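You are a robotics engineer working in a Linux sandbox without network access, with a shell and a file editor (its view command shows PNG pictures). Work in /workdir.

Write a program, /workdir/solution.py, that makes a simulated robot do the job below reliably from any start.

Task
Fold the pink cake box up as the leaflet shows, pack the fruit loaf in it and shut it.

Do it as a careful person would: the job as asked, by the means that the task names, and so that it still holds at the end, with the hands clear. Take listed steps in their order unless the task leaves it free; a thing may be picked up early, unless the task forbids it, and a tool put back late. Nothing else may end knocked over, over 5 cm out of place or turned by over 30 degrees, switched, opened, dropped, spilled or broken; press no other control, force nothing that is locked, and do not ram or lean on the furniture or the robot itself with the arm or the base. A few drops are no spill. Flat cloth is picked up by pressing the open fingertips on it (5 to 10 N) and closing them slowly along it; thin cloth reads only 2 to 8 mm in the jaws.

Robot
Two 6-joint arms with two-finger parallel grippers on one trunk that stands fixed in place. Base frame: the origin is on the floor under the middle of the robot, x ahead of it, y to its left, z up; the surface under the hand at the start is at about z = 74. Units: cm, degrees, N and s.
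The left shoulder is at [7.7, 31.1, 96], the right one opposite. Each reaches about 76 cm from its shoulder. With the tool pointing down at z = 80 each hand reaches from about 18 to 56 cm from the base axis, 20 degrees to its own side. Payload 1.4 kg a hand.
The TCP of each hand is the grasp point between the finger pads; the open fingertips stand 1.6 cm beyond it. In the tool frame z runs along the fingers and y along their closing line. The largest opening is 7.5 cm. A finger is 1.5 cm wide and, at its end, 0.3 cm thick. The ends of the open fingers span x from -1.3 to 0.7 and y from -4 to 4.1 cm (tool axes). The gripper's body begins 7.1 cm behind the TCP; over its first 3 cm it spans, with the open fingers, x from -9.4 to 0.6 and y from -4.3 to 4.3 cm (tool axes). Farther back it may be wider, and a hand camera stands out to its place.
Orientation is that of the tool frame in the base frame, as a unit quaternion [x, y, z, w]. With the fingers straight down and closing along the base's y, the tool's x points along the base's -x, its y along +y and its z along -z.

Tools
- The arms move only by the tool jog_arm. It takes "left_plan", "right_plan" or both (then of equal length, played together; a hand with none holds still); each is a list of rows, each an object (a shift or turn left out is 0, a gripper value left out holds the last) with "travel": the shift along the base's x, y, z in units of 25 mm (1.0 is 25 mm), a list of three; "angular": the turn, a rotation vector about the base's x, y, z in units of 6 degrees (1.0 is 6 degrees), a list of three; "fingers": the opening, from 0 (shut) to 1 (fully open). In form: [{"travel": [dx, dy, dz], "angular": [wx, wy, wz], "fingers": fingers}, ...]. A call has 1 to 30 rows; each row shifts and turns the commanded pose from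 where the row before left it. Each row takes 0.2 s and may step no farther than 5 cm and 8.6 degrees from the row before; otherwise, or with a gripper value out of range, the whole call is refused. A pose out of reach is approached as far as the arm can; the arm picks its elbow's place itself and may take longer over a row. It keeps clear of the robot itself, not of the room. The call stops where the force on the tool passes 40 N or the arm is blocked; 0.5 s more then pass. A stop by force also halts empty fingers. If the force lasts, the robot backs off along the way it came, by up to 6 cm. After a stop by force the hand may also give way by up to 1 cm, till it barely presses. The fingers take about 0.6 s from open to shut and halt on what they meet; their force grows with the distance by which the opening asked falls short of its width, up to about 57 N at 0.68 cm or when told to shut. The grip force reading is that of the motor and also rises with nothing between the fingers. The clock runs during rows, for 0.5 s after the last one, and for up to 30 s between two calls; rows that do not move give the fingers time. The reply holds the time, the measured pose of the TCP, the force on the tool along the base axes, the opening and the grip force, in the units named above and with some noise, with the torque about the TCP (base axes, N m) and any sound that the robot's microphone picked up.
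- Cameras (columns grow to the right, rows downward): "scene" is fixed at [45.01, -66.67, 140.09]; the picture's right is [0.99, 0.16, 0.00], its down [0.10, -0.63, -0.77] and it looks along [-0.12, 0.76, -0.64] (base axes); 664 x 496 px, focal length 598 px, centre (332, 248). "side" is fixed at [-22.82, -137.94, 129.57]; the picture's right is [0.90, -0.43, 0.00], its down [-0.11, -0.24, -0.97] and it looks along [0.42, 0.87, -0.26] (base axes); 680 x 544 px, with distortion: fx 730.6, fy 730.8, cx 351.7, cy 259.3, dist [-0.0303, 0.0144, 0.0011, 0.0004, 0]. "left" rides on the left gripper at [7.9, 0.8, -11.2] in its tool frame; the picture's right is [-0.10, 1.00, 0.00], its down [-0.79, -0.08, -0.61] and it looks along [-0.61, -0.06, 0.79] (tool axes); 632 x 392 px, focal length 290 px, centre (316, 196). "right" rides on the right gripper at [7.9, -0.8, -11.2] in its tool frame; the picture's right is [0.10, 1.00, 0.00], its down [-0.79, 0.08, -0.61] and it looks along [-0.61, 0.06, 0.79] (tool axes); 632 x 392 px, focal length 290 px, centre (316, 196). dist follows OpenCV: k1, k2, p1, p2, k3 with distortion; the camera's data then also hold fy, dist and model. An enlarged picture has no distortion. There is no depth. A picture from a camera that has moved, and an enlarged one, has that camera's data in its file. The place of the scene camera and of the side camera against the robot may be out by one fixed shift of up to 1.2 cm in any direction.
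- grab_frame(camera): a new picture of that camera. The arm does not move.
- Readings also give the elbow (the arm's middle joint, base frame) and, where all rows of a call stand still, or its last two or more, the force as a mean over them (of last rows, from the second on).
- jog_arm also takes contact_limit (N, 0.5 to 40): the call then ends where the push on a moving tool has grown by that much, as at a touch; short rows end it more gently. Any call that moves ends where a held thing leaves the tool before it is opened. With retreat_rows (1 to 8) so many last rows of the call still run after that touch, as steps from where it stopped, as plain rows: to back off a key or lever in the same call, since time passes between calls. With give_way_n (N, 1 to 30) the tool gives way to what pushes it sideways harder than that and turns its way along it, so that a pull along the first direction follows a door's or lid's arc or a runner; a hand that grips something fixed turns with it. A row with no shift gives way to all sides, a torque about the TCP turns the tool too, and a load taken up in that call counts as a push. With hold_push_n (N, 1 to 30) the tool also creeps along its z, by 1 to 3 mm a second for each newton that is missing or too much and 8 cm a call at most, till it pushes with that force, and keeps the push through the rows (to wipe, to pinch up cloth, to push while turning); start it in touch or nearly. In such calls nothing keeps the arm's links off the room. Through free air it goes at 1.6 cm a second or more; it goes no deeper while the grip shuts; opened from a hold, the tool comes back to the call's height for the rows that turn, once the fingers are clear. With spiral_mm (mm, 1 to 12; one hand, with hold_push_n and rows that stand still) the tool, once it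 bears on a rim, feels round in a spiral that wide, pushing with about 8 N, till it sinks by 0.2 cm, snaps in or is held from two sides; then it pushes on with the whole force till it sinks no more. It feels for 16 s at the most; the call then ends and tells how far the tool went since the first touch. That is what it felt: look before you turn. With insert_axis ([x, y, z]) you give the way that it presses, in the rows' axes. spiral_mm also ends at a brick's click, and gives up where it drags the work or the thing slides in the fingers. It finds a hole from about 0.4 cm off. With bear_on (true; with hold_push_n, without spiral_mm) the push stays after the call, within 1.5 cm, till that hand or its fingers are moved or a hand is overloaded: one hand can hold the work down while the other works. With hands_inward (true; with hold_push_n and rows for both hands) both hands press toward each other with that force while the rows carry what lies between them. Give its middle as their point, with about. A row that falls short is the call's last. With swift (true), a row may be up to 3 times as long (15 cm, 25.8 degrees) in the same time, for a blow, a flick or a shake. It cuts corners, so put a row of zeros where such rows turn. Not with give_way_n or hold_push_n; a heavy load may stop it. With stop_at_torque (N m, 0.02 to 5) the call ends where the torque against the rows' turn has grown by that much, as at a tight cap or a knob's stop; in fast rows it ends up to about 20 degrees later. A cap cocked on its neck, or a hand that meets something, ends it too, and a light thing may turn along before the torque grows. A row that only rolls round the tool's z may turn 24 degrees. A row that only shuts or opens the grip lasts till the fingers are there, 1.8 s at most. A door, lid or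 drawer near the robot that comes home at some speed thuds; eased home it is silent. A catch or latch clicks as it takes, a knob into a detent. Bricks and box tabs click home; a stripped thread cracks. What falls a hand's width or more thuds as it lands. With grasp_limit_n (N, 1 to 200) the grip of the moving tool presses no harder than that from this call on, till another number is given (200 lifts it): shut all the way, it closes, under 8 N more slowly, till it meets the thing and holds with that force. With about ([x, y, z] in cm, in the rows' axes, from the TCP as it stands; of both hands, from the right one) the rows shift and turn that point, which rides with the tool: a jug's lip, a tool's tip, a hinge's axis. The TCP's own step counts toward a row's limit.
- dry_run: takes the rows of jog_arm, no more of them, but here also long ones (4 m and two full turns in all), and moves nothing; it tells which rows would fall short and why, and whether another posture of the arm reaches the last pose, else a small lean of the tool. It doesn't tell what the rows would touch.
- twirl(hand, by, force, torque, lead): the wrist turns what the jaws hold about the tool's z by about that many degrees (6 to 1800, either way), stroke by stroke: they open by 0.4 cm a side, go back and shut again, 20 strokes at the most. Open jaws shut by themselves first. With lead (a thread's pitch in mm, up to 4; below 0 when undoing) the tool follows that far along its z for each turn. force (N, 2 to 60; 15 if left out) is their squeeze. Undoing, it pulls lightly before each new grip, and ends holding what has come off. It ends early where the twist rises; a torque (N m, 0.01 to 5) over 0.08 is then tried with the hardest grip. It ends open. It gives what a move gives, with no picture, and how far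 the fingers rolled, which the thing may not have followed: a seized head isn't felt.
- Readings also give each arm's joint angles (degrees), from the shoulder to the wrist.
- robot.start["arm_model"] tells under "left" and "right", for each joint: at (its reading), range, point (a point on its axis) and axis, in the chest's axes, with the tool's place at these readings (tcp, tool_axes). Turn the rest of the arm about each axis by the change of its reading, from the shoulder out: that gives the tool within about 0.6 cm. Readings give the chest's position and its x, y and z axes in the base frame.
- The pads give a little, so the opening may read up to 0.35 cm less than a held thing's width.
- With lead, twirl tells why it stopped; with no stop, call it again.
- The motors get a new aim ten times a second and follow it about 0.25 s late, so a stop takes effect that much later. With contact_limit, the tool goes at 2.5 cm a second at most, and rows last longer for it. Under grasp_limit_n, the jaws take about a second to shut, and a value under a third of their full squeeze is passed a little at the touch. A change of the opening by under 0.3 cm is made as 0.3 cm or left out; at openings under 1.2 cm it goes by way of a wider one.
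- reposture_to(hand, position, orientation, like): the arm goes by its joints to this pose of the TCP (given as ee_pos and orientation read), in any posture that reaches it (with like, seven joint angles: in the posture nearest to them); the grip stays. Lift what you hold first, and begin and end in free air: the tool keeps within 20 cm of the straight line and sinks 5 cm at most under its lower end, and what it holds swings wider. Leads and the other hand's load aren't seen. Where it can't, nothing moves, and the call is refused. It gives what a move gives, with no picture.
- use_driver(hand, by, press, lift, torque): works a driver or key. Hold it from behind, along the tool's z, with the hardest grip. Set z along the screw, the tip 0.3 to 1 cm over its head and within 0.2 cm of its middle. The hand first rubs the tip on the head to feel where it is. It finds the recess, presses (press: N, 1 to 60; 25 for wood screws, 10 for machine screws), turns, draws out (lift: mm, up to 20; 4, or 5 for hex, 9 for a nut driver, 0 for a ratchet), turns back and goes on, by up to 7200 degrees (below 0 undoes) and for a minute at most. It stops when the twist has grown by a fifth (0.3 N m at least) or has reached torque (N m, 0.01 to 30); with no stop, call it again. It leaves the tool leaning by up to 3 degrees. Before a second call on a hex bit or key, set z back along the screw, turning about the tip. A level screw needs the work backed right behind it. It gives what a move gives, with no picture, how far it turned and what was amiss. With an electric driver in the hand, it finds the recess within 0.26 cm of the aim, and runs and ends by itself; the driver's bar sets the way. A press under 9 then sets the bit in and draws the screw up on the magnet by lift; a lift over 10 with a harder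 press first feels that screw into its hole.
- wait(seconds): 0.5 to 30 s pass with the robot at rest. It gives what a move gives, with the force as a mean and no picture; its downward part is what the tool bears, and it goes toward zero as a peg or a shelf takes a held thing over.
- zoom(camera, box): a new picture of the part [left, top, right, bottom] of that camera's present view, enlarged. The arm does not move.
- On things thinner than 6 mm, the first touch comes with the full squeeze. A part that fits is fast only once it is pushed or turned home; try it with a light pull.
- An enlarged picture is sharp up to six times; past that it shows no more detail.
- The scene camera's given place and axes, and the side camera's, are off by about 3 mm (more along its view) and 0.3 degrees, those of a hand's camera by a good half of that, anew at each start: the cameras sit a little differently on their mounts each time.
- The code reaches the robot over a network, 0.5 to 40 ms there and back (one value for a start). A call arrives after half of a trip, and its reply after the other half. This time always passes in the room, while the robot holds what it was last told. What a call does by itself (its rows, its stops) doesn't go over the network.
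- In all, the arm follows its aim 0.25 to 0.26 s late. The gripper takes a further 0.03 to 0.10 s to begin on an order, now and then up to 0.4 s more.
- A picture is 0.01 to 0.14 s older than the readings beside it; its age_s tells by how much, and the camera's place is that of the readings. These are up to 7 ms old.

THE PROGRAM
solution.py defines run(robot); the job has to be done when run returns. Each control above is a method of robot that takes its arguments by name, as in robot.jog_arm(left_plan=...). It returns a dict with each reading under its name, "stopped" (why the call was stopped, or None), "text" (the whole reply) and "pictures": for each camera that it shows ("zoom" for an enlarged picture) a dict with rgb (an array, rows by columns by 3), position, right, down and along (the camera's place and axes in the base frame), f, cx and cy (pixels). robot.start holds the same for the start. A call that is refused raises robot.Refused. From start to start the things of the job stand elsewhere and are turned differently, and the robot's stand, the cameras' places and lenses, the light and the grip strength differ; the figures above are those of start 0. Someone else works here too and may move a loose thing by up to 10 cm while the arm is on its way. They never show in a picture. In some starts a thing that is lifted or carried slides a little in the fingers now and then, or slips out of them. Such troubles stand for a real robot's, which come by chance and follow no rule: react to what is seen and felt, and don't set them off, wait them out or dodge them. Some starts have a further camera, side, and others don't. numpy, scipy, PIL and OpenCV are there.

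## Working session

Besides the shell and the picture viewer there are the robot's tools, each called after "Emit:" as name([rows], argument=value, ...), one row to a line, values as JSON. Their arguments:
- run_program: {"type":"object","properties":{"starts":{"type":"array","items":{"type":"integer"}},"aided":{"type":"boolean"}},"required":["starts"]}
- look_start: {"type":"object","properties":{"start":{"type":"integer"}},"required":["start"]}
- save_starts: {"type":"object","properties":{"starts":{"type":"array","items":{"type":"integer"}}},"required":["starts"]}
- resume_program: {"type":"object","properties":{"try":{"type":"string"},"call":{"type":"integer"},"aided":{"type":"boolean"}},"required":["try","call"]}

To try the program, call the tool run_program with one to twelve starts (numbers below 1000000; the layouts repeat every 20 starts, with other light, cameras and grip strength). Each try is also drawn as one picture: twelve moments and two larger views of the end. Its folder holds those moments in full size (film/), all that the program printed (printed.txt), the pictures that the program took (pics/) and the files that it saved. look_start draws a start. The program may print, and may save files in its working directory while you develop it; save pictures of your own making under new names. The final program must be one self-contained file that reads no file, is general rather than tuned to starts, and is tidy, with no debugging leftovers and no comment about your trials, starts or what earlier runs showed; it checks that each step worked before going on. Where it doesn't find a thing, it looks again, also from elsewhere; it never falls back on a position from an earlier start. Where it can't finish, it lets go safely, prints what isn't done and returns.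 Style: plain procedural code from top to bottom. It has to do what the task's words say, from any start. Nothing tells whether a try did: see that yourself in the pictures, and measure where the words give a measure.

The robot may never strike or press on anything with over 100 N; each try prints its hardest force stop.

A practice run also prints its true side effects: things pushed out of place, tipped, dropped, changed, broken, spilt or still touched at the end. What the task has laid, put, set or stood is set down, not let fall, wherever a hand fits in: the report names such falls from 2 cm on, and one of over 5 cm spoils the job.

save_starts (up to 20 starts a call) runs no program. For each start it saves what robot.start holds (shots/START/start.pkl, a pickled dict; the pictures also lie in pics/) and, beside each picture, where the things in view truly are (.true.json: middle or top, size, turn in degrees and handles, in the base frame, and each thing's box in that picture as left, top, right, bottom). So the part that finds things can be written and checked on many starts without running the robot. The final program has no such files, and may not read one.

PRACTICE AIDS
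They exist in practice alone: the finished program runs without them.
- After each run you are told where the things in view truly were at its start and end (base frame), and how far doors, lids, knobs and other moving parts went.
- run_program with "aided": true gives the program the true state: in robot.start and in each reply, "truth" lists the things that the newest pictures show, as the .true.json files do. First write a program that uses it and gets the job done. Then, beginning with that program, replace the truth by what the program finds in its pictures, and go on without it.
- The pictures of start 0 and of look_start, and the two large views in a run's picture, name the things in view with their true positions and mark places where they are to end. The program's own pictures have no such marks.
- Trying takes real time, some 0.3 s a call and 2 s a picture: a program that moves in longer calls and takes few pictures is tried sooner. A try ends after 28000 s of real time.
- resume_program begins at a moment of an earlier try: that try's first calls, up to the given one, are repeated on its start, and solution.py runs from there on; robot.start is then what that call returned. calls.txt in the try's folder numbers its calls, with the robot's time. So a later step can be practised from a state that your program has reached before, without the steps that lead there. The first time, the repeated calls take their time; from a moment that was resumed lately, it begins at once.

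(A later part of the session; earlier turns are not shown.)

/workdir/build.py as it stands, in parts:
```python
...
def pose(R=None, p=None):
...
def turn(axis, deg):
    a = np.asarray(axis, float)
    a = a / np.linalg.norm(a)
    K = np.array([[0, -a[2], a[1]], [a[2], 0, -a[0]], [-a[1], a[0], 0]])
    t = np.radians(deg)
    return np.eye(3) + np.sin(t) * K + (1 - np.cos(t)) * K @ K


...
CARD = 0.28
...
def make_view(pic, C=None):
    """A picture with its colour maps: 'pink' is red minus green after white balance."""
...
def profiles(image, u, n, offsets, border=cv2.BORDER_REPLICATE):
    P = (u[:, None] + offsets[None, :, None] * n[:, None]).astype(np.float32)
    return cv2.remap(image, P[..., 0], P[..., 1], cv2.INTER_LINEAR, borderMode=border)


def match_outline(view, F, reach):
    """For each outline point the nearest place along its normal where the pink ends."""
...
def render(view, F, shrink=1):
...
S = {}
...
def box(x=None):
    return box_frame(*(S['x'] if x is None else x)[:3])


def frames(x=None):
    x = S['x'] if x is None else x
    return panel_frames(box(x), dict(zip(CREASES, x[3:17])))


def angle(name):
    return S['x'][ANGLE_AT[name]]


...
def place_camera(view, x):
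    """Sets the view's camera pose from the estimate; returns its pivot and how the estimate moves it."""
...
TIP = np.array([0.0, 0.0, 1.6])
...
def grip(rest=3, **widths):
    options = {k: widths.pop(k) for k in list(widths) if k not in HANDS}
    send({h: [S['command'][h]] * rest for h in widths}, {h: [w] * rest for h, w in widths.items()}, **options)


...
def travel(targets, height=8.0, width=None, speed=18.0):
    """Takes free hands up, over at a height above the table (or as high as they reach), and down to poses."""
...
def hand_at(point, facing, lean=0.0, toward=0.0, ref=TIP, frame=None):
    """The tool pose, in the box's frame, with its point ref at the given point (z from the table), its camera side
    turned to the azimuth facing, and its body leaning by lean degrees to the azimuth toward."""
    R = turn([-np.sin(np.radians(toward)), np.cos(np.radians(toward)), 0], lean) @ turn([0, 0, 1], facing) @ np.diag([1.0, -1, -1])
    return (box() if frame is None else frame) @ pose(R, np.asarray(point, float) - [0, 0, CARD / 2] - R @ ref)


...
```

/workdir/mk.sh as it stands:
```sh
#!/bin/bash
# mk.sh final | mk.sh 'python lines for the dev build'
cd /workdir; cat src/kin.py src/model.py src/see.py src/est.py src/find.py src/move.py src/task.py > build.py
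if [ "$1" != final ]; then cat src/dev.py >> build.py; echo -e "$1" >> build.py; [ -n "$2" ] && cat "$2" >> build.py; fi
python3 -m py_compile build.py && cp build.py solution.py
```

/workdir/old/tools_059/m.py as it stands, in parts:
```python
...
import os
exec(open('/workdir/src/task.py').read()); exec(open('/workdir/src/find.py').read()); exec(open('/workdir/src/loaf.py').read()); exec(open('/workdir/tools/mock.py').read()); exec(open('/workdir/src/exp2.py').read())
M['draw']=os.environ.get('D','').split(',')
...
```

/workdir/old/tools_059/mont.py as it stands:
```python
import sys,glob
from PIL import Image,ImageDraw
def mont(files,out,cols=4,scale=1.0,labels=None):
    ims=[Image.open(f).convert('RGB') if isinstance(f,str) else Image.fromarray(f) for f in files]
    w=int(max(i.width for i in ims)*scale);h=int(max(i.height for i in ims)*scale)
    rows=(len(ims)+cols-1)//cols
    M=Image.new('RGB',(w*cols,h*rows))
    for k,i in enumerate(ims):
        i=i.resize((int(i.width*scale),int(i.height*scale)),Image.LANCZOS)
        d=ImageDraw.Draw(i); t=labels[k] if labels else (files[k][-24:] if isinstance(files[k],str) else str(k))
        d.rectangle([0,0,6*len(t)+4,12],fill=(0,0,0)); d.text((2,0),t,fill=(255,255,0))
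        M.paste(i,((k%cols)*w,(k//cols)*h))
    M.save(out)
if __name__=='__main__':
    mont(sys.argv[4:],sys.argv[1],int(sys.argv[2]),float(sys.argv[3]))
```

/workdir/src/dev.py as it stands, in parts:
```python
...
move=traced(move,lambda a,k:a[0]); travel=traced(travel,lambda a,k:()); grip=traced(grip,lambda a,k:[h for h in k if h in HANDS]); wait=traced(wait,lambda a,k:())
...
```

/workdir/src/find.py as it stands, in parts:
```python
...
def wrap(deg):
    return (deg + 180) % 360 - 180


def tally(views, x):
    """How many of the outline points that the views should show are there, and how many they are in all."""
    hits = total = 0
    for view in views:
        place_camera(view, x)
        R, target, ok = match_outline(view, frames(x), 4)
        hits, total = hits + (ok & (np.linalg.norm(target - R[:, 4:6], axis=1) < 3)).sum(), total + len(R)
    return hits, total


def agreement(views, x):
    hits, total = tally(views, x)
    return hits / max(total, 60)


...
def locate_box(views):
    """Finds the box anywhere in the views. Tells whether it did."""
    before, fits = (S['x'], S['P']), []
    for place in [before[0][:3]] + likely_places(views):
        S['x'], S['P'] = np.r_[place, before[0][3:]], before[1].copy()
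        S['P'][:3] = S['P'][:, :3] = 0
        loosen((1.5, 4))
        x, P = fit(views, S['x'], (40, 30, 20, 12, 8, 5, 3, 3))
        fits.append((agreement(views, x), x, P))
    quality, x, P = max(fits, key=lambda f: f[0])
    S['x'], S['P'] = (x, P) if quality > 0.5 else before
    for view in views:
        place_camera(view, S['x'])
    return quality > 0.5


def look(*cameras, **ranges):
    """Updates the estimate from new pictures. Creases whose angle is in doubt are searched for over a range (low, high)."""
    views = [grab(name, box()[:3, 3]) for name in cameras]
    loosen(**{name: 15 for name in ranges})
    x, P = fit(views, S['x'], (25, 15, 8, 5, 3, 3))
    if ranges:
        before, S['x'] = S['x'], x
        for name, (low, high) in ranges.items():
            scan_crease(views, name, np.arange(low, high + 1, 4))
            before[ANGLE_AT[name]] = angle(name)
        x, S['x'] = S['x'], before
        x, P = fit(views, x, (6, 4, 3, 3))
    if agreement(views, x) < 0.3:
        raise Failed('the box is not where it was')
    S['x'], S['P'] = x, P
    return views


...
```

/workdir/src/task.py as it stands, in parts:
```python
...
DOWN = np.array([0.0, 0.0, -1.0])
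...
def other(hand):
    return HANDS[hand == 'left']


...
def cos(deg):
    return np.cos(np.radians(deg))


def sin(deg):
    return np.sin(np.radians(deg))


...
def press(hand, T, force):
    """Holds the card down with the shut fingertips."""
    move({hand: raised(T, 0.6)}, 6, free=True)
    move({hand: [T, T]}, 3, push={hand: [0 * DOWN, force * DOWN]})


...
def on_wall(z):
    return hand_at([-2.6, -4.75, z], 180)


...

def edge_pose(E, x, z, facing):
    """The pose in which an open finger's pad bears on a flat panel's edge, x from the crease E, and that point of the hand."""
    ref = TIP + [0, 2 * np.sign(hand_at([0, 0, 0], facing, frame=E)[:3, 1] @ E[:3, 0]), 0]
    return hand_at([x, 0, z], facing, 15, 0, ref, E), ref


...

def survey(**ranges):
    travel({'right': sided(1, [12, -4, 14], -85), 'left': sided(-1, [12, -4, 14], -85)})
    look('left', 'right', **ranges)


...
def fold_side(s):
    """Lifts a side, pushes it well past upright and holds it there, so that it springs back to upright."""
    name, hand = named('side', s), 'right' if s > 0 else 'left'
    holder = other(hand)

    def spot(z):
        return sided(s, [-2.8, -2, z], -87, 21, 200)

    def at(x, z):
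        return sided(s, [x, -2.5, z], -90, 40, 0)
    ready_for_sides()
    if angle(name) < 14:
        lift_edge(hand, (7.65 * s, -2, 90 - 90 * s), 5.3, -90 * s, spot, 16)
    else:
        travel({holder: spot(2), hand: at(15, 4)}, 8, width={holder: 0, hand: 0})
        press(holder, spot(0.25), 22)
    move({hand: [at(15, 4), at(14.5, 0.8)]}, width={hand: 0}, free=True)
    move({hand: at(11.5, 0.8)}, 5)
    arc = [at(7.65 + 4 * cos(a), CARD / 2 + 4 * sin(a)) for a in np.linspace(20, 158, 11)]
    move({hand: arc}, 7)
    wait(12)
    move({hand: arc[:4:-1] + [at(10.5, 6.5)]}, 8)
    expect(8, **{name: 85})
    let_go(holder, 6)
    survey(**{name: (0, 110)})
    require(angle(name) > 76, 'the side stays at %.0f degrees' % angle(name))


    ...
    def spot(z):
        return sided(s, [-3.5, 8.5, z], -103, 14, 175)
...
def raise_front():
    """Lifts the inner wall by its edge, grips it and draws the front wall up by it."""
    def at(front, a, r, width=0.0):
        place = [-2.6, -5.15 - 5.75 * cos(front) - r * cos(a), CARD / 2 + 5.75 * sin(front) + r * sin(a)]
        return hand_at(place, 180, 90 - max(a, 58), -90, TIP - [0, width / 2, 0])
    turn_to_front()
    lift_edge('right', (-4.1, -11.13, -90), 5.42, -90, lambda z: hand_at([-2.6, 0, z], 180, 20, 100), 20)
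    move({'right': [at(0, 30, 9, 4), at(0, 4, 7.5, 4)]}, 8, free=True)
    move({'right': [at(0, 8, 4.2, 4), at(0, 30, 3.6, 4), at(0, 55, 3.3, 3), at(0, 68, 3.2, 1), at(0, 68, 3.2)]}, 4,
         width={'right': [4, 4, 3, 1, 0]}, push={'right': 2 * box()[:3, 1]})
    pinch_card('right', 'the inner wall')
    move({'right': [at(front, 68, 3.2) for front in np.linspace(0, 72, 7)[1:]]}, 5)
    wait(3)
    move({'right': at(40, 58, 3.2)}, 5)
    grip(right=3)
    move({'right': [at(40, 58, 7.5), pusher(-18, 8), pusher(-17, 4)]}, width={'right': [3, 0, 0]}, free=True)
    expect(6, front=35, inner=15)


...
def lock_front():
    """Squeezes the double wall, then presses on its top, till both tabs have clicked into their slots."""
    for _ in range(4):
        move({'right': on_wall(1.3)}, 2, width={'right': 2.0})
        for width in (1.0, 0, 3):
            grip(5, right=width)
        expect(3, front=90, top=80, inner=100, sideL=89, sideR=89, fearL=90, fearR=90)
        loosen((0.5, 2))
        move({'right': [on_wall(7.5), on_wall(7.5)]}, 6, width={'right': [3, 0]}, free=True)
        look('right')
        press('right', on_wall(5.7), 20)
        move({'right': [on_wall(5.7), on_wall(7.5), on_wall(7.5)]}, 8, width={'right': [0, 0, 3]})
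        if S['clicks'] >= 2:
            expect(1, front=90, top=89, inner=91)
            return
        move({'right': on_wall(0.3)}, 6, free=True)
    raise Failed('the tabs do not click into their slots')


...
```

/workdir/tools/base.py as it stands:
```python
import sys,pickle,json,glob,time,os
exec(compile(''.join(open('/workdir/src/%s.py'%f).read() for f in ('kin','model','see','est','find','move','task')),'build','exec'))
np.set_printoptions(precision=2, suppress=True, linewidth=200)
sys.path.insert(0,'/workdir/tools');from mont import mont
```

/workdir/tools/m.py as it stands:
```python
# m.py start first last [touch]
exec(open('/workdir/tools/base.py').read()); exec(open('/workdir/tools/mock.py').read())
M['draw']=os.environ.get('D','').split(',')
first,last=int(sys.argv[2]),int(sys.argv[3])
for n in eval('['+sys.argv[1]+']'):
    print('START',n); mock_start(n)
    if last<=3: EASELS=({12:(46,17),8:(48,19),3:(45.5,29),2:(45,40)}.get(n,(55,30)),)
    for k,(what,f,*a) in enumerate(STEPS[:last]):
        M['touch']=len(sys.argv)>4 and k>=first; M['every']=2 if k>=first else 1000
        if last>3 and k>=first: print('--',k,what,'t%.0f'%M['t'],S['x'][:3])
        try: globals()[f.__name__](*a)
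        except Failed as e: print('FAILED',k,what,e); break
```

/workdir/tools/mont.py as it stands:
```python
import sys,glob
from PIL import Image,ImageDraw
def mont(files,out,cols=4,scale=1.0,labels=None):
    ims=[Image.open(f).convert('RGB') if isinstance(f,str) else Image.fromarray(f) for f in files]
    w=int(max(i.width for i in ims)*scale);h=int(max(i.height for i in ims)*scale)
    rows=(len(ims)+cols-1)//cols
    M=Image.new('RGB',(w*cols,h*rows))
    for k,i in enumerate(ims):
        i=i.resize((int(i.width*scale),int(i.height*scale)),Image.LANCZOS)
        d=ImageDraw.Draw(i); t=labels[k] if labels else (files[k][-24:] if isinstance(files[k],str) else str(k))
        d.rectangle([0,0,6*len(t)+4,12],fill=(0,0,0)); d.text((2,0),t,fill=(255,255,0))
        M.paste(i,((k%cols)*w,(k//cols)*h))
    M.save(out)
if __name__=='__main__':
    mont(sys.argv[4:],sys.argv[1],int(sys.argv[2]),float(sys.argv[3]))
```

```bash
cd /workdir; grep -hE "lift_edge:10(13|20|21)|fold_side:10" runs/061*/log.txt | grep -E "lift_edge|side[LR]" | cut -c1-150; sed -n '/lift_edge:1021 #173/,/STEP 8/p' runs/061_start12/log.txt | cut -c1-150; python3 tools/mont.py v/a.png 3 0.8 runs/061_start12/s04[2-7]*.jpg
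```

```text
 m lift_edge:1013 #68 t101 | r tip [10.3 -1.9 0.8] off [-0.7 0.1 0.3] F [17. -6. 5.] w 4.11 | l tip [-2.8 -2.3 0.1] off [0. -0.3 -0.1] F [-8. 0. 25.] 
 m lift_edge:1020 #69 t104 sideR 38 | r tip [9.5 -2. 3.9] off [1.5 -0. -1.6] F [10. -3. 2.] w 4.06
 m lift_edge:1021 #70 t106 sideR 14 | r tip [12.8 -2. 5.2] off [-0. 0. -0.] F [-2. 4. -1.] w 4.00 | l tip [-3.3 -2.7 -0.2] off [-0.5 -0.7 -0.4] F [2. 
 m fold_side:1054 #73 t112 bearR -8 fearR -8 sideR 139 | r tip [5.3 -2.7 2.1] off [1.4 -0.2 0.5] F [10. -4. 10.] w 0.00
 w fold_side:1055 #74 t124 bearR -17 fearR -17 sideR 142
 m fold_side:1056 #75 t127 bearR -5 fearR -5 sideR 84 | r tip [10.4 -2.2 6.7] off [-0.1 0.3 0.2] F [-1. 1. -4.] w 0.00
 m lift_edge:1013 #90 t146 | l tip [-10.2 -1.8 0.8] off [0.8 0.2 0.3] F [-18. -6. 6.] w 4.15 | r tip [2.9 -2.1 0.3] off [0.1 -0.1 0. ] F [9. -1. 25.] 
 m lift_edge:1020 #91 t149 sideL 9 | l tip [-6.2 -2.6 4.7] off [1.8 -0.6 -0.7] F [-0. 0. -2.] w 4.03
 m lift_edge:1021 #92 t151 | l tip [-12.3 -2. 5.3] off [0.5 -0. 0.1] F [1. 5. -2.] w 4.03 | r tip [3.6 -2.4 -0. ] off [0.8 -0.4 -0.3] F [-1. 2. 24.] w
 m fold_side:1054 #95 t157 bearL -8 fearL -8 sideL 139 | l tip [-5.6 -2.7 1.9] off [-1.6 -0.2 0.3] F [-10. -5. 11.] w 0.00
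 w fold_side:1055 #96 t170 bearL -16 fearL -16 sideL 142
 m fold_side:1056 #97 t172 bearL -4 fearL -4 sideL 84 | l tip [-10.5 -2.5 6.5] off [0. -0. -0.] F [1. 1. -4.] w 0.00
 m lift_edge:1013 #171 t303 | r tip [-4.4 -13.8 0.8] off [-0.3 0.8 0.2] F [-5. -20. 6.] w 4.05 | l tip [-3.2 -0.2 -0.1] off [-0.6 -0.2 -0.3] F [-0. 7.
 m lift_edge:1020 #172 t306 front 34 inner 11 top 14 | r tip [-4.3 -9.4 5. ] off [-0.2 2.1 -0.6] F [-0. -1. -3.] w 3.91
 m lift_edge:1021 #173 t307 front 13 inner 5 top 6 | r tip [-4.1 -16. 5.3] off [0. 0.4 0. ] F [-1. 0. 3.] w 3.91 | l tip [-3.7 0.4 -0.5] off [-1.1 0.4
 m lift_edge:1013 #56 t87 | r tip [10.3 -2.2 0.9] off [-0.7 -0.2 0.3] F [17. -5. 8.] w 4.10 | l tip [-3.1 -2.3 0.3] off [-0.3 -0.3 0.1] F [-10. -1. 27
 m lift_edge:1020 #57 t90 sideR 34 | r tip [9.6 -2.2 3.7] off [1.7 -0.2 -1.8] F [11. -2. 2.] w 4.06
 m lift_edge:1021 #58 t92 sideR 12 | r tip [13. -2.1 5.2] off [0.2 -0.1 0. ] F [-2. 5. -1.] w 3.97 | l tip [-3.6 -2.5 0.1] off [-0.8 -0.5 -0.1] F [-1.
 m fold_side:1054 #61 t98 bearR -9 fearR -9 sideR 140 | r tip [5.3 -2.8 2.2] off [1.4 -0.3 0.6] F [10. -5. 11.] w 0.00
 w fold_side:1055 #62 t110 bearR -20 fearR -20 sideR 143
 m fold_side:1056 #63 t113 bearR -7 fearR -7 sideR 85 | r tip [10.5 -2.2 6.7] off [0. 0.3 0.2] F [-0. -0. -3.] w 0.00
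 m lift_edge:1013 #78 t132 | l tip [-10.3 -1.7 0.9] off [0.7 0.3 0.4] F [-19. -4. 7.] w 4.13 | r tip [2.9 -2. 0.2] off [0.1 -0. -0. ] F [9. -2. 24.] w
 m lift_edge:1020 #79 t135 sideL 39 | l tip [-9.4 -1.7 4. ] off [-1.4 0.3 -1.5] F [-11. -4. 3.] w 4.06
 m lift_edge:1021 #80 t136 sideL 14 | l tip [-12.5 -2.1 5.4] off [0.3 -0.1 0.2] F [2. 5. -2.] w 4.00 | r tip [3.6 -2.2 -0.1] off [0.8 -0.2 -0.3] F [-3
 m fold_side:1054 #83 t143 bearL -8 fearL -8 sideL 139 | l tip [-5.1 -2.6 2.5] off [-1.1 -0.1 0.8] F [-8. -5. 9.] w 0.00
 w fold_side:1055 #84 t155 bearL -17 fearL -17 sideL 142
 m fold_side:1056 #85 t158 bearL -5 fearL -5 sideL 85 | l tip [-10.4 -2.5 6.6] off [0.1 0. 0.1] F [0. -0. -2.] w 0.00
 m lift_edge:1013 #159 t289 | r tip [-4.6 -13.8 0.7] off [-0.5 0.8 0.2] F [-5. -23. 8.] w 4.06 | l tip [-2.9 0.2 0.3] off [-0.3 0.2 0. ] F [-2. 11. 28
 m lift_edge:1020 #160 t292 inner 31 top 15 | r tip [-4.5 -12.4 4.7] off [-0.4 -0.9 -0.9] F [0. -8. 0.] w 3.97
 m lift_edge:1021 #161 t294 inner 11 top 1 | r tip [-4.3 -16.5 5. ] off [-0.2 -0. -0.2] F [-1. 0. 2.] w 3.90 | l tip [-3.2 1. -0.3] off [-0.6 1. -0.6]
 m lift_edge:1021 #173 t307 front 13 inner 5 top 6 | r tip [-4.1 -16. 5.3] off [0. 0.4 0. ] F [-1. 0. 3.] w 3.91 | l tip [-3.7 0.4 -0.5] off [-1.1 0.4
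 m raise_front:1113 #174 t309 front 10 | r tip [-2.8 -16.4 1.7] off [-0.2 0.2 0. ] F [1. -1. 2.] w 3.91
 m raise_front:1114 #175 t313 front 27 inner 18 top 19 | r tip [-2.6 -10.7 3.7] off [-0. 1.4 0.6] F [-2. -0. 4.] w 0.20
 g pinch_card:866 #176 t314 | r tip [-2.6 -10.7 3.7] off [-0. 1.4 0.6] F [-2. -1. 3.] w 0.20
 m raise_front:1117 #177 t317 front 60 inner 4 top 6 | r tip [-2.7 -8.3 6.4] off [-0.1 -0.1 -2.2] F [1. 1. -13.] w 0.20
 w raise_front:1118 #178 t321 
 m raise_front:1119 #179 t322 front 47 | r tip [-2.8 -9.9 5.3] off [-0.2 1.4 -1.2] F [1. 10. -8.] w 0.20
 g raise_front:1120 #180 t324 front 32 | r tip [-2.7 -11.3 5.2] off [-0.1 -0. -1.3] F [1. 0. -2.] w 3.01
 m raise_front:1121 #181 t326 inner 6 | r tip [-3. -16.9 3.9] off [-0.4 0.1 -0.1] F [1. -1. 2.] w 0.00
 m let_go:878 #182 t328 | l tip [-2.4 -0.2 1.6] off [0.2 -0.2 -0.1] F [0. -1. -3.] w 0.00
 m roll_front:1138 #183 t330 | l tip [-3.3 3.2 1. ] off [-0.3 0.3 -0.5] F [4. -3. -2.] w 0.00
 m press:872 #184 t331 | l tip [-3.2 3. 0.7] off [-0.2 0.1 -0.2] F [-1. 0. 2.] w 0.00
 m press:873 #185 t332 | l tip [-3.9 3.3 -0.2] off [-0.9 0.4 -0.4] F [1. -3. 20.] w 0.00
 m roll_front:1140 #186 t336 front 84 inner 8 top 9 | r tip [-3.1 -5.5 7.2] off [-0.5 -0.5 -0.3] F [-4. -2. 1.] w 0.00
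 m roll:1131 #187 t337 fearL 97 fearR 98 front 91 inner 12 top 18 | r tip [-2.9 -5. 6.4] off [-0.3 0.2 -0.2] F [-2. -5. 4.] w 2.41
 m roll:1131 #188 t339 fearL 104 fearR 105 inner 16 top 50 | r tip [-2.9 -4.4 5.5] off [-0.3 0.4 -0.5] F [-2. -4. 7.] w 3.26
 m roll:1131 #189 t341 top 66 | r tip [-3. -4.5 5.1] off [-0.4 0. -0.1] F [-3. -3. 12.] w 3.60
 m let_go:878 #190 t343 | l tip [-2.8 2.8 1.3] off [0.2 -0.1 0.1] F [-0. 0. -4.] w 0.00
 m roll_front:1144 #191 t346 top 69 | l tip [-2.7 16. 10.1] off [0.3 -0. 0.1] F [-5. 3. -0.] w 0.00
 m roll:1131 #192 t347 sideL 87 sideR 87 top 75 | r tip [-3. -4.4 5.1] off [-0.4 -0.1 0.3] F [-3. -4. 13.] w 3.32
 m roll:1131 #193 t349 fearL 103 fearR 103 sideL 89 sideR 89 top 82 | r tip [-2.9 -4.3 5.1] off [-0.3 -0.1 0.7] F [-3. -5. 14.] w 3.03
 m roll:1131 #194 t350 fearL 98 fearR 98 inner 19 sideL 92 sideR 92 top 92 | r tip [-2.9 -3.7 4.6] off [-0.3 0.2 0.9] F [-3. -5. 11.] w 2.72
 m roll:1131 #195 t352 fearL 93 fearR 93 inner 40 top 99 | r tip [-2.9 -3.9 3.6] off [-0.3 0.1 0.9] F [-1. -1. 9.] w 2.47
 m roll:1131 #196 t354 fearL 90 fearR 90 front 89 inner 50 top 97 | r tip [-2.5 -3.7 2.2] off [0.1 0. 0.4] F [-1. -1. 5.] w 3.15
 m roll:1131 #197 t355 inner 58 | r tip [-2.5 -3.9 0.8] off [0.1 -0.2 0.1] F [-1. -2. 5.] w 3.16
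 m roll_front:1148 #198 t357 inner 63 | box [39.2 -3.4 0. ] | r tip [-2.3 -4.5 0.4] off [0.3 0.3 0.1] F [2. 2. 1.] w 2.82
  NOTE 199 stopped in row 4 (right hand): the held thing left the tool; the commanded pose is now the measured one
 m lock_front:1154 #200 t359 inner 89 top 79 | box [38.9 -3.2 1. ] | r tip [-2.8 -4.5 1.2] off [-0.2 0.3 -0.1] F [2. 1. -2.] w 1.99
 g lock_front:1156 #201 t361 inner 108 top 70 | box [39.1 -2.8 0. ] | r tip [-2.7 -4.4 1.4] off [-0.1 0.3 0.1] F [3. 1. 1.] w 1.09
 g lock_front:1156 #202 t363 inner 110 | r tip [-2.8 -4.5 1.4] off [-0.2 0.3 0.1] F [2. 1. -4.] w 0.85
 g lock_front:1156 #203 t365 | r tip [-2.8 -4.5 1.5] off [-0.2 0.3 0.2] F [0. 0. -2.] w 2.96
 m lock_front:1159 #204 t367 | r tip [-2.9 -4.7 7.4] off [-0.3 0.1 -0.1] F [-0. 0. -2.] w 0.00
LOOK 42 lock_front:1160 #205 agree 97/139 err [-0.9  0.2 -0. ] bearR -0/-5 inner 100/109 top 80/70 cpu 0.2
 m press:872 #206 t369 | r tip [-2.4 -4.7 6.3] off [0.2 0. -0. ] F [0. -1. 2.] w 0.00
 m press:873 #207 t371 | r tip [-2.5 -4.8 5.6] off [0.1 -0.1 -0.1] F [-0. -2. 24.] w 0.00
 m lock_front:1162 #208 t373 | r tip [-2.8 -4.8 7.5] off [-0.2 -0.1 -0. ] F [1. -1. -3.] w 2.99
 m lock_front:1166 #209 t375 | r tip [-2.9 -4.7 0.4] off [-0.3 0. 0.1] F [2. -0. 6.] w 2.99
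 m lock_front:1154 #210 t376 | r tip [-2.7 -4.5 1.3] off [-0.1 0.2 0. ] F [1. -0. -3.] w 2.01
 g lock_front:1156 #211 t378 | box [38.9 -2.5 0. ] | r tip [-2.8 -4.6 1.4] off [-0.2 0.2 0.1] F [2. 0. 0.] w 1.02
 g lock_front:1156 #212 t380 | r tip [-2.8 -4.6 1.5] off [-0.2 0.2 0.2] F [1. -0. -0.] w 0.85
 g lock_front:1156 #213 t382 | r tip [-2.8 -4.5 1.5] off [-0.2 0.2 0.2] F [1. 0. -2.] w 3.04
 m lock_front:1159 #214 t384 | r tip [-2.8 -4.6 7.5] off [-0.2 0.2 -0. ] F [1. -0. -3.] w 0.00
LOOK 43 lock_front:1160 #215 agree 100/142 err [-0.9  0.3 -0.2] bearR -0/-5 inner 100/108 top 80/70 cpu 0.2
 m press:872 #216 t386 | r tip [-2.7 -4.6 6.2] off [-0.1 0.1 -0.1] F [-0. -1. 2.] w 0.00
 m press:873 #217 t388 inner 108 | r tip [-2.6 -4.6 5.5] off [0. 0.2 -0.2] F [-1. -1. 22.] w 0.00
 m lock_front:1162 #218 t390 | r tip [-2.8 -4.6 7.5] off [-0.2 0.1 -0. ] F [1. -1. -2.] w 2.99
 m lock_front:1166 #219 t392 | r tip [-3. -4.7 0.4] off [-0.4 0.1 0.1] F [1. -0. 2.] w 2.99
 m lock_front:1154 #220 t394 | r tip [-3. -4.6 1.1] off [-0.4 0.2 -0.2] F [-0. -1. -3.] w 2.01
 g lock_front:1156 #221 t400 | box [39. -2.2 0. ] | r tip [-2.9 -4.6 1.3] off [-0.3 0.2 -0. ] F [2. -0. 0.] w 1.04
 g lock_front:1156 #222 t401 inner 105 sideL 90 sideR 90 top 76 | r tip [-3. -4.6 1.3] off [-0.4 0.1 0. ] F [2. 1. -0.] w 0.83
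 g lock_front:1156 #223 t403 inner 103 | r tip [-3. -4.6 1.3] off [-0.4 0.2 0. ] F [2. 1. -2.] w 3.04
 m lock_front:1159 #224 t406 | r tip [-2.9 -4.6 7.5] off [-0.3 0.2 0. ] F [-0. -1. -2.] w 0.00
LOOK 44 lock_front:1160 #225 agree 102/139 err [-0.8  0.2 -0.4] bearR -0/-5 top 80/76 cpu 0.2
 m press:872 #226 t407 | r tip [-2.6 -4.6 6.3] off [-0. 0.1 -0. ] F [-1. -1. 2.] w 0.00
  NOTE 227 heard: click, click
 m press:873 #227 t409 inner 88 top 91 | r tip [-2.6 -4.6 5.4] off [0. 0.1 -0.3] F [0. 1. 22.] w 0.00
 m lock_front:1162 #228 t412 | r tip [-2.7 -4.7 7.5] off [-0.1 0.1 -0. ] F [1. 0. -3.] w 2.99
STEP 8 turn the left back ear in #228 t412
```

View /workdir/v/a.png

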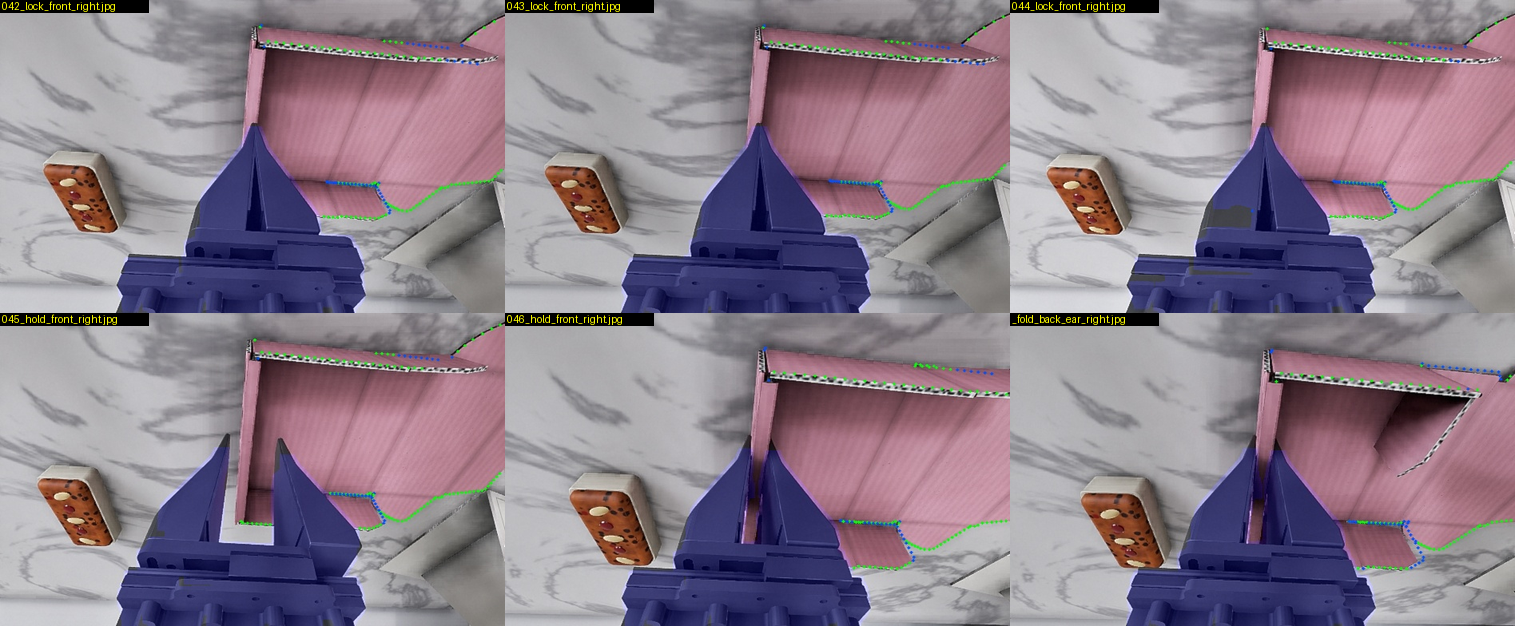

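```bash
cd /workdir; grep -n "def roll_front" -A62 old/src_059/task.py | tail -42; for r in 044 045 046 047 048 049 050 051; do for d in runs/$r*; do echo == $d; grep -E "click|squeez|low|jaws|pressed|^w" $d/log.txt | sed -E 's/(bear|fear|side)[LR] -?[0-9]+ //g; s/  */ /g' | cut -c1-170 | head -9; done; done
```

```text
267-    move({holder: [hand_at([-3, 7, 7], 180, 33, 95), hand_at([-3, 16, 10], 180)]}, free=True)
268-    for step in ((105, 80, 1.7, 14, 11), (120, 88, 1.9, 8, 10), (135, 88, 2.5, 4, 8), (150, 88, 3.2, 0, 8), (150, 88, 4.3, 0, 5), (155, 88, 5.3, 0, 5)):
269-        roll(*step)
270-    move({hand: pusher(-3.3, 0.3, 3.0, 0)}, 2, width={hand: 3.0}, push={hand: 6 * DOWN})
271-    say('low', hand)
272-    checkpoint('low')
273-    lock_front()
274-
275-
276-def on_wall(z):
277-    return hand_at([-2.6, -4.75, z], 180)
278-
279-
280-def lock_front():
281-    """Squeezes the double wall, then presses on its top, till both tabs have clicked into their slots."""
282-    hand = 'right'
283-    for _ in range(4):
284-        move({hand: on_wall(1.3)}, 2, width={hand: 2.0})
285-        for width in (1.0, 0, 3):
286-            grip(5, **{hand: width})
287-            say('w%s' % width, hand)
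288-        expect(3, front=90, top=80, inner=100, sideL=89, sideR=89, fearL=90, fearR=90)
289-        loosen((0.5, 2))
290-        move({hand: [on_wall(7.5), on_wall(7.5)]}, 6, width={hand: [3, 0]}, free=True)
291-        look('right'); sync('wall')
292-        press(hand, on_wall(5.7), 20)
293-        say('pressed', hand)
294-        move({hand: [on_wall(5.7), on_wall(7.5), on_wall(7.5)]}, 8, width={hand: [0, 0, 3]})
295-        if S['clicks'] >= 2:
296-            expect(2, top=88, inner=92)
297-            return
298-        move({hand: on_wall(0.3)}, 6, free=True)
299-    raise Failed('the tabs do not click into their slots')
300-
301-
302-def hold_front(z=3.4):
303-    travel({'right': on_wall(7.5)}, 7.5, width={'right': 3})
304-    move({'right': on_wall(z)}, 6, free=True)
305-    settle('right')
306-    grip(4, right=0)
307-    say('held', 'right')
308-
== runs/044_start17
low t296 front 88 inner 80 top 81 | box [38.4, -4.0, 74.1] 0.0 tilt 0 | r tip [-2.57 -4.36 0.64] off [ 0.03 -0.36 -0.46] rot 0.6 F [0.19 0.6 3.8 ] w 2.70
low2 t298 front 89 inner 92 top 78 | box [38.5, -3.7, 74.1] 0.0 tilt 0 | r tip [-2.47 -4.49 0.56] off [ 0.13 -0.09 -0.14] rot 0.5 F [0.68 1.71 5.9 ] w 1.90
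squeezed t302 front 90 inner 103 top 78 | box [38.5, -3.5, 74.2] 0.0 tilt 0 | r tip [-2.38 -4.77 0.48] off [ 0.22 0.03 -0.22] rot 0.6 F [ 1.57 2.72 -2. ] w 0.85
 NOTE 175 heard: click, click
== runs/045_start17
low t311 front 90 inner 109 top 70 | box [38.7, -3.1, 74.1] 0.0 tilt 0 | r tip [-2.5 -4.54 0.23] off [ 0.1 0.21 -0.07] rot 0.3 F [ 2.01 -0.88 10.2 ] w 2.99
squeezed t313 front 90 inner 108 top 73 | box [38.8, -2.6, 74.2] -1.0 tilt 0 | r tip [-2.45 -4.5 0.23] off [ 0.15 0.25 -0.07] rot 0.5 F [ 1.7 0.12 10.5 ] w 0.83
low t337 front 90 inner 109 top 70 | box [38.4, -2.9, 74.1] 0.0 tilt 0 | r tip [-2.45 -4.89 0.22] off [ 0.15 -0.14 -0.08] rot 0.4 F [ 1.09 1.11 10.5 ] w 2.98
squeezed t339 front 90 inner 107 top 74 | box [38.5, -2.8, 74.2] -1.0 tilt 0 | r tip [-2.34 -4.8 0.2 ] off [ 0.26 -0.05 -0.1 ] rot 0.6 F [2.09 1.42 9.7 ] w 0.83
 NOTE 190 heard: click, click
['stopped', 'text', 'clock', 'left_ee_pos', 'left_orientation', 'left_force', 'left_torque', 'left_width', 'left_gripper_force', 'left_joint angles', 'left_elbow', 'right
== runs/046_start17
low t304 front 89 inner 60 top 97 | box [38.4, -3.7, 74.1] 0.0 tilt 0 | r tip [-2.46 -3.95 0.18] off [ 0.14 0.85 -0.12] rot 1.7 F [2.85 4.83 4.3 ] w 3.04
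squeezed t306 back -1 front 90 inner 111 top 69 | box [38.7, -3.2, 74.3] 0.0 tilt 1 | r tip [-2.18 -4.44 0.24] off [ 0.42 0.36 -0.06] rot 1.5 F [1.78 2.12 1.9 ] w 0.83
== runs/047_start17
low t294 front 89 inner 79 top 84 | box [38.5, -3.6, 74.1] 0.0 tilt 0 | r tip [-2.34 -4.39 0.21] off [ 0.26 0.41 -0.09] rot 1.3 F [3.36 3.93 3.8 ] w 3.06
CHECKPOINT low call 157
w0.00 t296 front 90 inner 110 top 70 | box [38.6, -3.2, 74.2] 0.0 tilt 1 | r tip [-2.17 -4.49 0.25] off [ 0.43 0.31 -0.05] rot 1.5 F [2.36 3.72 1.6 ] w 0.85
w0.55 t298 front 90 inner 110 top 70 | box [38.6, -3.2, 74.2] 0.0 tilt 1 | r tip [-2.18 -4.51 0.25] off [ 0.42 0.29 -0.05] rot 1.5 F [4.47 3.35 4.4 ] w 0.86
w0.88 t300 front 90 inner 110 top 70 | box [38.8, -3.4, 74.2] 0.0 tilt 0 | r tip [-1.99 -4.72 0.26] off [ 0.61 0.08 -0.04] rot 1.7 F [0.38 2.4 3.1 ] w 0.88
w1.20 t301 front 90 inner 109 top 70 | box [38.8, -3.5, 74.1] 0.0 tilt 0 | r tip [-1.97 -4.77 0.24] off [ 0.63 0.03 -0.06] rot 1.6 F [1.48 1.52 2.1 ] w 1.18
w3.00 t303 front 90 inner 109 top 70 | box [38.8, -3.3, 74.1] 0.0 tilt 0 | r tip [-2.01 -5.27 0.28] off [ 0.59 -0.47 -0.02] rot 1.5 F [1.6 0.32 3.5 ] w 2.98
== runs/048_start17
w1.00 t300 front 90 inner 100 top 79 | box [37.9, -3.5, 74.3] -1.0 tilt 1 | r tip [-3.18 -4.54 1.42] off [-0.58 0.16 0.12] rot 1.3 F [-0.49 -1.21 -1.9 ] w 1.02
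 NOTE 162 heard: click, click
w0.00 t301 front 90 inner 100 top 80 | box [37.9, -3.5, 74.4] -1.0 tilt 0 | r tip [-3.17 -4.51 1.45] off [-0.57 0.19 0.15] rot 1.3 F [ 0.2 0.3 -3.1] w 0.85
w0.97 t304 front 90 inner 99 top 81 | box [37.9, -3.4, 74.2] -1.0 tilt 0 | r tip [-3.16 -4.48 1.47] off [-0.56 0.22 0.17] rot 1.2 F [ 0.81 -0.79 -2.5 ] w 0.96
w0.66 t305 front 90 inner 99 top 81 | box [38.0, -3.4, 74.2] -1.0 tilt 0 | r tip [-3.15 -4.46 1.5 ] off [-0.55 0.24 0.2 ] rot 1.2 F [ 0.11 -0.7 -0.5 ] w 0.88
== runs/049_start17
== runs/050_start17
low t296 | box [38.4, -3.7, 74.2] 0.0 tilt 0 | r tip [-2.35 -4.08 0.25] off [ 0.25 0.72 -0.05] rot 1.0 F [3.68 5.41 4.7 ] w 2.91
CHECKPOINT low call 161
w1.0 t300 | box [38.4, -3.6, 74.2] 0.0 tilt 0 | r tip [-3. -4.5 1.24] off [-0.4 0.25 -0.06] rot 0.9 F [-0.2 -1. -2.3] w 0.98
w0 t301 | box [38.4, -3.5, 74.2] 0.0 tilt 0 | r tip [-2.96 -4.48 1.27] off [-0.36 0.27 -0.03] rot 0.9 F [ 1. 0.3 -0.3] w 0.19
w3 t303 | box [38.4, -3.5, 74.2] 0.0 tilt 0 | r tip [-2.92 -4.46 1.29] off [-0.32 0.29 -0.01] rot 0.8 F [ 2.89 1.71 -1.7 ] w 3.01
pressed t309 | box [38.4, -3.5, 74.2] 0.0 tilt 0 | r tip [-2.49 -5.11 1.43] off [ 0.11 -0.36 -4.27] rot 1.4 F [1.3 0.01 2.9 ] w 0.00
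w1.0 t316 | box [37.9, -3.4, 74.2] -2.0 tilt 0 | r tip [-2.89 -4.56 1.14] off [-0.29 0.19 -0.16] rot 1.0 F [ 0.6 0.01 -2.4 ] w 0.98
w0 t318 | box [38.0, -3.3, 74.3] -2.0 tilt 1 | r tip [-2.83 -4.51 1.29] off [-0.23 0.24 -0.01] rot 0.8 F [1.5 0.22 0.2 ] w 0.19
w3 t319 | box [38.0, -3.3, 74.2] -2.0 tilt 0 | r tip [-2.82 -4.5 1.31] off [-0.22 0.25 0.01] rot 0.8 F [ 0.81 -0.49 -2.6 ] w 3.01
== runs/051_start17
low t297 front 89 inner 61 top 97 | box [38.8, -4.1, 74.2] 0.0 tilt 0 | r tip [-2.15 -4.27 0.2 ] off [ 0.45 0.53 -0.1 ] rot 1.9 F [1.99 3.11 2. ] w 3.02
CHECKPOINT low call 161
w1.0 t300 front 90 inner 108 top 70 | box [38.0, -3.7, 74.8] 0.0 tilt 2 | r tip [-3.22 -4.63 1.11] off [-0.62 0.12 -0.19] rot 1.5 F [-0.4 -1.1 -2. ] w 1.06
w0 t302 back -1 front 90 inner 105 top 75 | box [38.0, -3.6, 75.0] 0.0 tilt 0 | r tip [-3.19 -4.61 1.14] off [-0.59 0.14 -0.16] rot 1.4 F [ 1.2 0.2 -3. ] w 0.83
w3 t304 front 90 inner 101 top 78 | box [38.0, -3.8, 74.2] 0.0 tilt 0 | r tip [-3.11 -4.54 1.33] off [-0.51 0.21 0.03] rot 1.1 F [ 1. -0.7 -2.7] w 3.04
 NOTE 169 heard: click, click
pressed t310 front 90 inner 89 top 92 | box [38.0, -3.8, 74.2] 0.0 tilt 0 | r tip [-2.71 -4.41 5.27] off [-0.11 0.34 -0.43] rot 0.6 F [ 0.5 -0. 20.3] w 0.00
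```

```bash
cd /workdir; python3 - <<'EOF'
s=open('src/task.py').read()
a=s.index("def edge_pose(");b=s.index("def survey(")
s=s[:a]+'''def edge_pose(E, x, z, facing, lean=12.0):
    """The pose in which the tip of an open finger's pad is x out from the crease E and z up, and that point of the hand."""
    ref = TIP + [0, 2 * np.sign(hand_at([0, 0, 0], facing, frame=E)[:3, 1] @ E[:3, 0]), 0]
    return hand_at([x, 0, z], facing, lean, 0, ref, E), ref


def lift_edge(hand, crease, length, facing, spot, force):
    """Breaks a flat panel's crease (x, y, the panel's azimuth), while the other hand holds the card down at the pose spot(z):
    a pad bears on the cut edge, carries it up by friction, rolls under it and raises the panel."""
    holder = other(hand)

    def frame():
        return box() @ pose(turn([0, 0, 1], crease[2]), [*crease[:2], 0])

    def at(x, z, lean=12.0):
        return edge_pose(frame(), x, z, facing, lean)[0]
    travel({holder: spot(7), hand: at(length + 0.65, 7)}, 8, width={holder: 0, hand: 4})
    look('left', 'right')
    move({holder: spot(2), hand: at(length + 0.65, 2)}, 8, free=True)
    press(holder, spot(0.25), force + 5)
    out, ref, held = frame()[:3, 0], edge_pose(frame(), 0, 0, facing)[1], S['push'][holder]
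    move({hand: [at(length + 0.65, 0)] * 2}, 3, push={hand: [0 * DOWN, 4 * DOWN]}, ref=ref)
    move({hand: at(length, 0), holder: S['aim'][holder]}, 1,
         push={hand: 3 * DOWN - force * out, holder: held + force / 2.2 * out}, ref=ref)
    path, push = [], {hand: [], holder: []}
    for a, under, lean, bear, lift in ((6, 0, 13, 1, 1.3), (12, 0, 19, 1, 2.6), (18, 0, 29, 0.9, 3.5), (23, 0.2, 40, 0.65, 4),
                                       (28, 0.7, 46, 0.4, 4), (36, 1.3, 46, 0.15, 4), (48, 1.7, 38, 0, 4), (68, 2.1, 22, 0, 3)):
        path.append(at((length - under) * cos(a) + 0.1 * sin(a), CARD / 2 + (length - under) * sin(a) - 0.1 * cos(a), lean))
        push[hand].append(-bear * force * (cos(a) * out - sin(a) * DOWN) - lift * (sin(a) * out + cos(a) * DOWN))
        push[holder].append(held + bear * force / 2.2 * out)
    move({hand: path, holder: [S['aim'][holder]] * len(path)}, 3, push=push, ref=ref)


'''+s[b:]
s=s.replace("""-90 * s, spot, 16)
    else:
        travel({holder: spot(2), hand: at(15, 4)}, 8, width={holder: 0, hand: 0})
        press(holder, spot(0.25), 22)
    move({hand: [at(15, 4), at(14.5, 0.8)]}, width={hand: 0}, free=True)
""","""-90 * s, spot, 16)
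        move({hand: [at(10, 4.3), at(12.8, 4.8)]}, 8)
    else:
        travel({holder: spot(2), hand: at(14.5, 4.5)}, 8, width={holder: 0, hand: 0})
        press(holder, spot(0.25), 22)
    move({hand: [at(14.5, 4.5), at(14.5, 0.8)]}, width={hand: 0}, free=True)
""")
s=s.replace("""    move({'right': [at(0, 30, 9, 4), at(0, 4, 7.5, 4)]}, 8, free=True)
    move({'right': [at(0, 8, 4.2, 4), at(0, 30, 3.6, 4), at(0, 55, 3.3, 3), at(0, 68, 3.2, 1), at(0, 68, 3.2)]}, 4,
         width={'right': [4, 4, 3, 1, 0]}, push={'right': 2 * box()[:3, 1]})
""","""    move({'right': [at(0, 68, 3.2, 1), at(0, 68, 3.2)]}, 4, width={'right': [1, 0]}, push={'right': 2 * box()[:3, 1]})
""")
s=s.replace("""        move({'right': on_wall(1.3)}, 2, width={'right': 2.0})
        for width in (1.0, 0, 3):
            grip(5, right=width)
""","""        move({'right': on_wall(2.2)}, 2, width={'right': 2.0})
        grip(6, right=0, grasp_limit_n=12)
        move({'right': [on_wall(2.2), on_wall(0.8)]}, 2, push={'right': [14 * DOWN, 20 * DOWN]})
        move({'right': on_wall(1.2)}, 2)
        grip(4, right=3, grasp_limit_n=200)
""").replace('''"""Squeezes the double wall, then presses on its top,''','''"""Squeezes the double wall lightly and strokes it down, then presses on its top,''')
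open('src/task.py','w').write(s)
s=open('src/find.py').read()
s=s.replace('''    """How many of the outline points that the views should show are there, and how many they are in all."""
    hits = total = 0
    for view in views:
        place_camera(view, x)
        R, target, ok = match_outline(view, frames(x), 4)
        hits, total = hits + (ok & (np.linalg.norm(target - R[:, 4:6], axis=1) < 3)).sum(), total + len(R)
''','''    """How many outline points are found in the views, and how many should be: those before other card needn't."""
    hits = total = 0
    for view in views:
        place_camera(view, x)
        R, target, ok = match_outline(view, frames(x), 4)
        found = ok & (np.linalg.norm(target - R[:, 4:6], axis=1) < 3)
        backed = profiles(render(view, frames(x)), R[:, 4:6], R[:, 6:8], np.array([6.0]))[:, 0] > 0 if len(R) else found
        hits, total = hits + found.sum(), total + (found | ~backed).sum()
''')
open('src/find.py','w').write(s)
EOF
python3 tools/m.py 17 0 8 | tail -12
cat > tools/replay.py <<'EOF'
# replay.py glob : redo logged looks offline
exec(open('/workdir/tools/base.py').read())
def load(f):
    d=pickle.load(open(f,'rb')); S['x'],S['P']=d['before'][0].copy(),d['before'][1].copy(); S['arm']=d['arm']; vs=[]
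    for v in d['views']:
        pic={**v['pic'],'rgb':cv2.imdecode(v['pic']['rgb'],1)}; w=make_view(pic); w.update({k:v[k] for k in v if k!='pic'},jitter=np.zeros(6))
        solid=cv2.morphologyEx((w['dark']&~w['mask']).astype(np.uint8),cv2.MORPH_OPEN,np.ones((11,11),np.uint8)); w['hidden']=cv2.dilate(solid,np.ones((9,9),np.uint8))>0
        place_camera(w,S['x']); vs.append(w)
    return d,vs
def redo(f):
    global grab
    d,vs=load(f); it=iter(vs); grab=lambda *a:next(it); msg=''
    try: locate_box(vs) if d['extra'] is None else look(*[v['name'] for v in vs],**d['extra'])
    except Failed as e: msg=str(e)
    b,t=d['truth']; e=S['x'][:3]-b; e[2]=wrap(e[2])
    print(f[5:],d['tag'],'%.2f'%agreement(vs,S['x']),e.round(1),' '.join('%s %.0f/%.0f'%(k,angle(k),v) for k,v in sorted(t.items()) if abs(angle(k)-v)>8 or k in (d['extra'] or ())),msg)
    return d,vs
if __name__=='__main__':
    for g in sys.argv[1:]:
        for f in sorted(glob.glob(g)):
            if os.environ.get('ALL') or pickle.load(open(f,'rb'))['extra']: redo(f)
EOF
python3 tools/replay.py 'runs/061*/l*.pkl'
```

```text
START 17
-- 0 find the blank t0 [  37.4    1.9 -100. ]
-- 1 put the loaf aside t0 [  37.4    1.9 -100. ]
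-- 2 place the blank t12 [  37.4    1.9 -100. ]
-- 3 fold the right side up t29 [ 39.5   0.  -90. ]
 lift_edge:1023        t46 Chands 3.3 rail/f+1;  
-- 4 fold the left side up t74 [ 39.5   0.  -90. ]
 lift_edge:1023        t91 Chands 3.3 f-1/rail;  
-- 5 turn the right front ear in t118 [ 39.5   0.  -90. ]
-- 6 turn the left front ear in t157 [ 39.5   0.  -90. ]
-- 7 fold and lock the front wall t196 [ 39.5   0.  -90. ]
 slide_held:945        t206 easel -0.0 box;  
061_start12/l024.pkl survey:1026 0.96 [-0.5  0.2 -0.1] sideR 84/84 
061_start12/l028.pkl survey:1026 0.91 [-0.6 -0.1 -0.3] sideL 84/84 
061_start12/l032.pkl survey:1026 0.90 [-0.6 -0.2  0.3] fearR 88/89 
061_start12/l036.pkl survey:1026 0.98 [-0.7  0.1  0.1] fearL 88/88 
061_start12/l047.pkl fold_back_ear:1191 0.85 [-0.8  0.2  0.8] bearL 97/96 
061_start5/l020.pkl survey:1026 0.96 [ 0.2  0.1 -0.3] sideR 85/85 
061_start5/l024.pkl survey:1026 0.91 [ 0.3 -0.3 -0.5] sideL 84/85 
061_start5/l028.pkl survey:1026 0.93 [ 0.2 -0.6 -0.7] fearR 87/88 
061_start5/l032.pkl survey:1026 0.96 [ 0.3 -0.1  0. ] fearL 87/87 
```

```bash
cd /workdir; sed -i 's/if agreement(views, x) < 0.3:/if agreement(views, x) < 0.5:/; s/quality > 0.5/quality > 0.6/g' src/find.py; ./mk.sh "DEV.update(retry=False)"
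```

```text
(no output)
```

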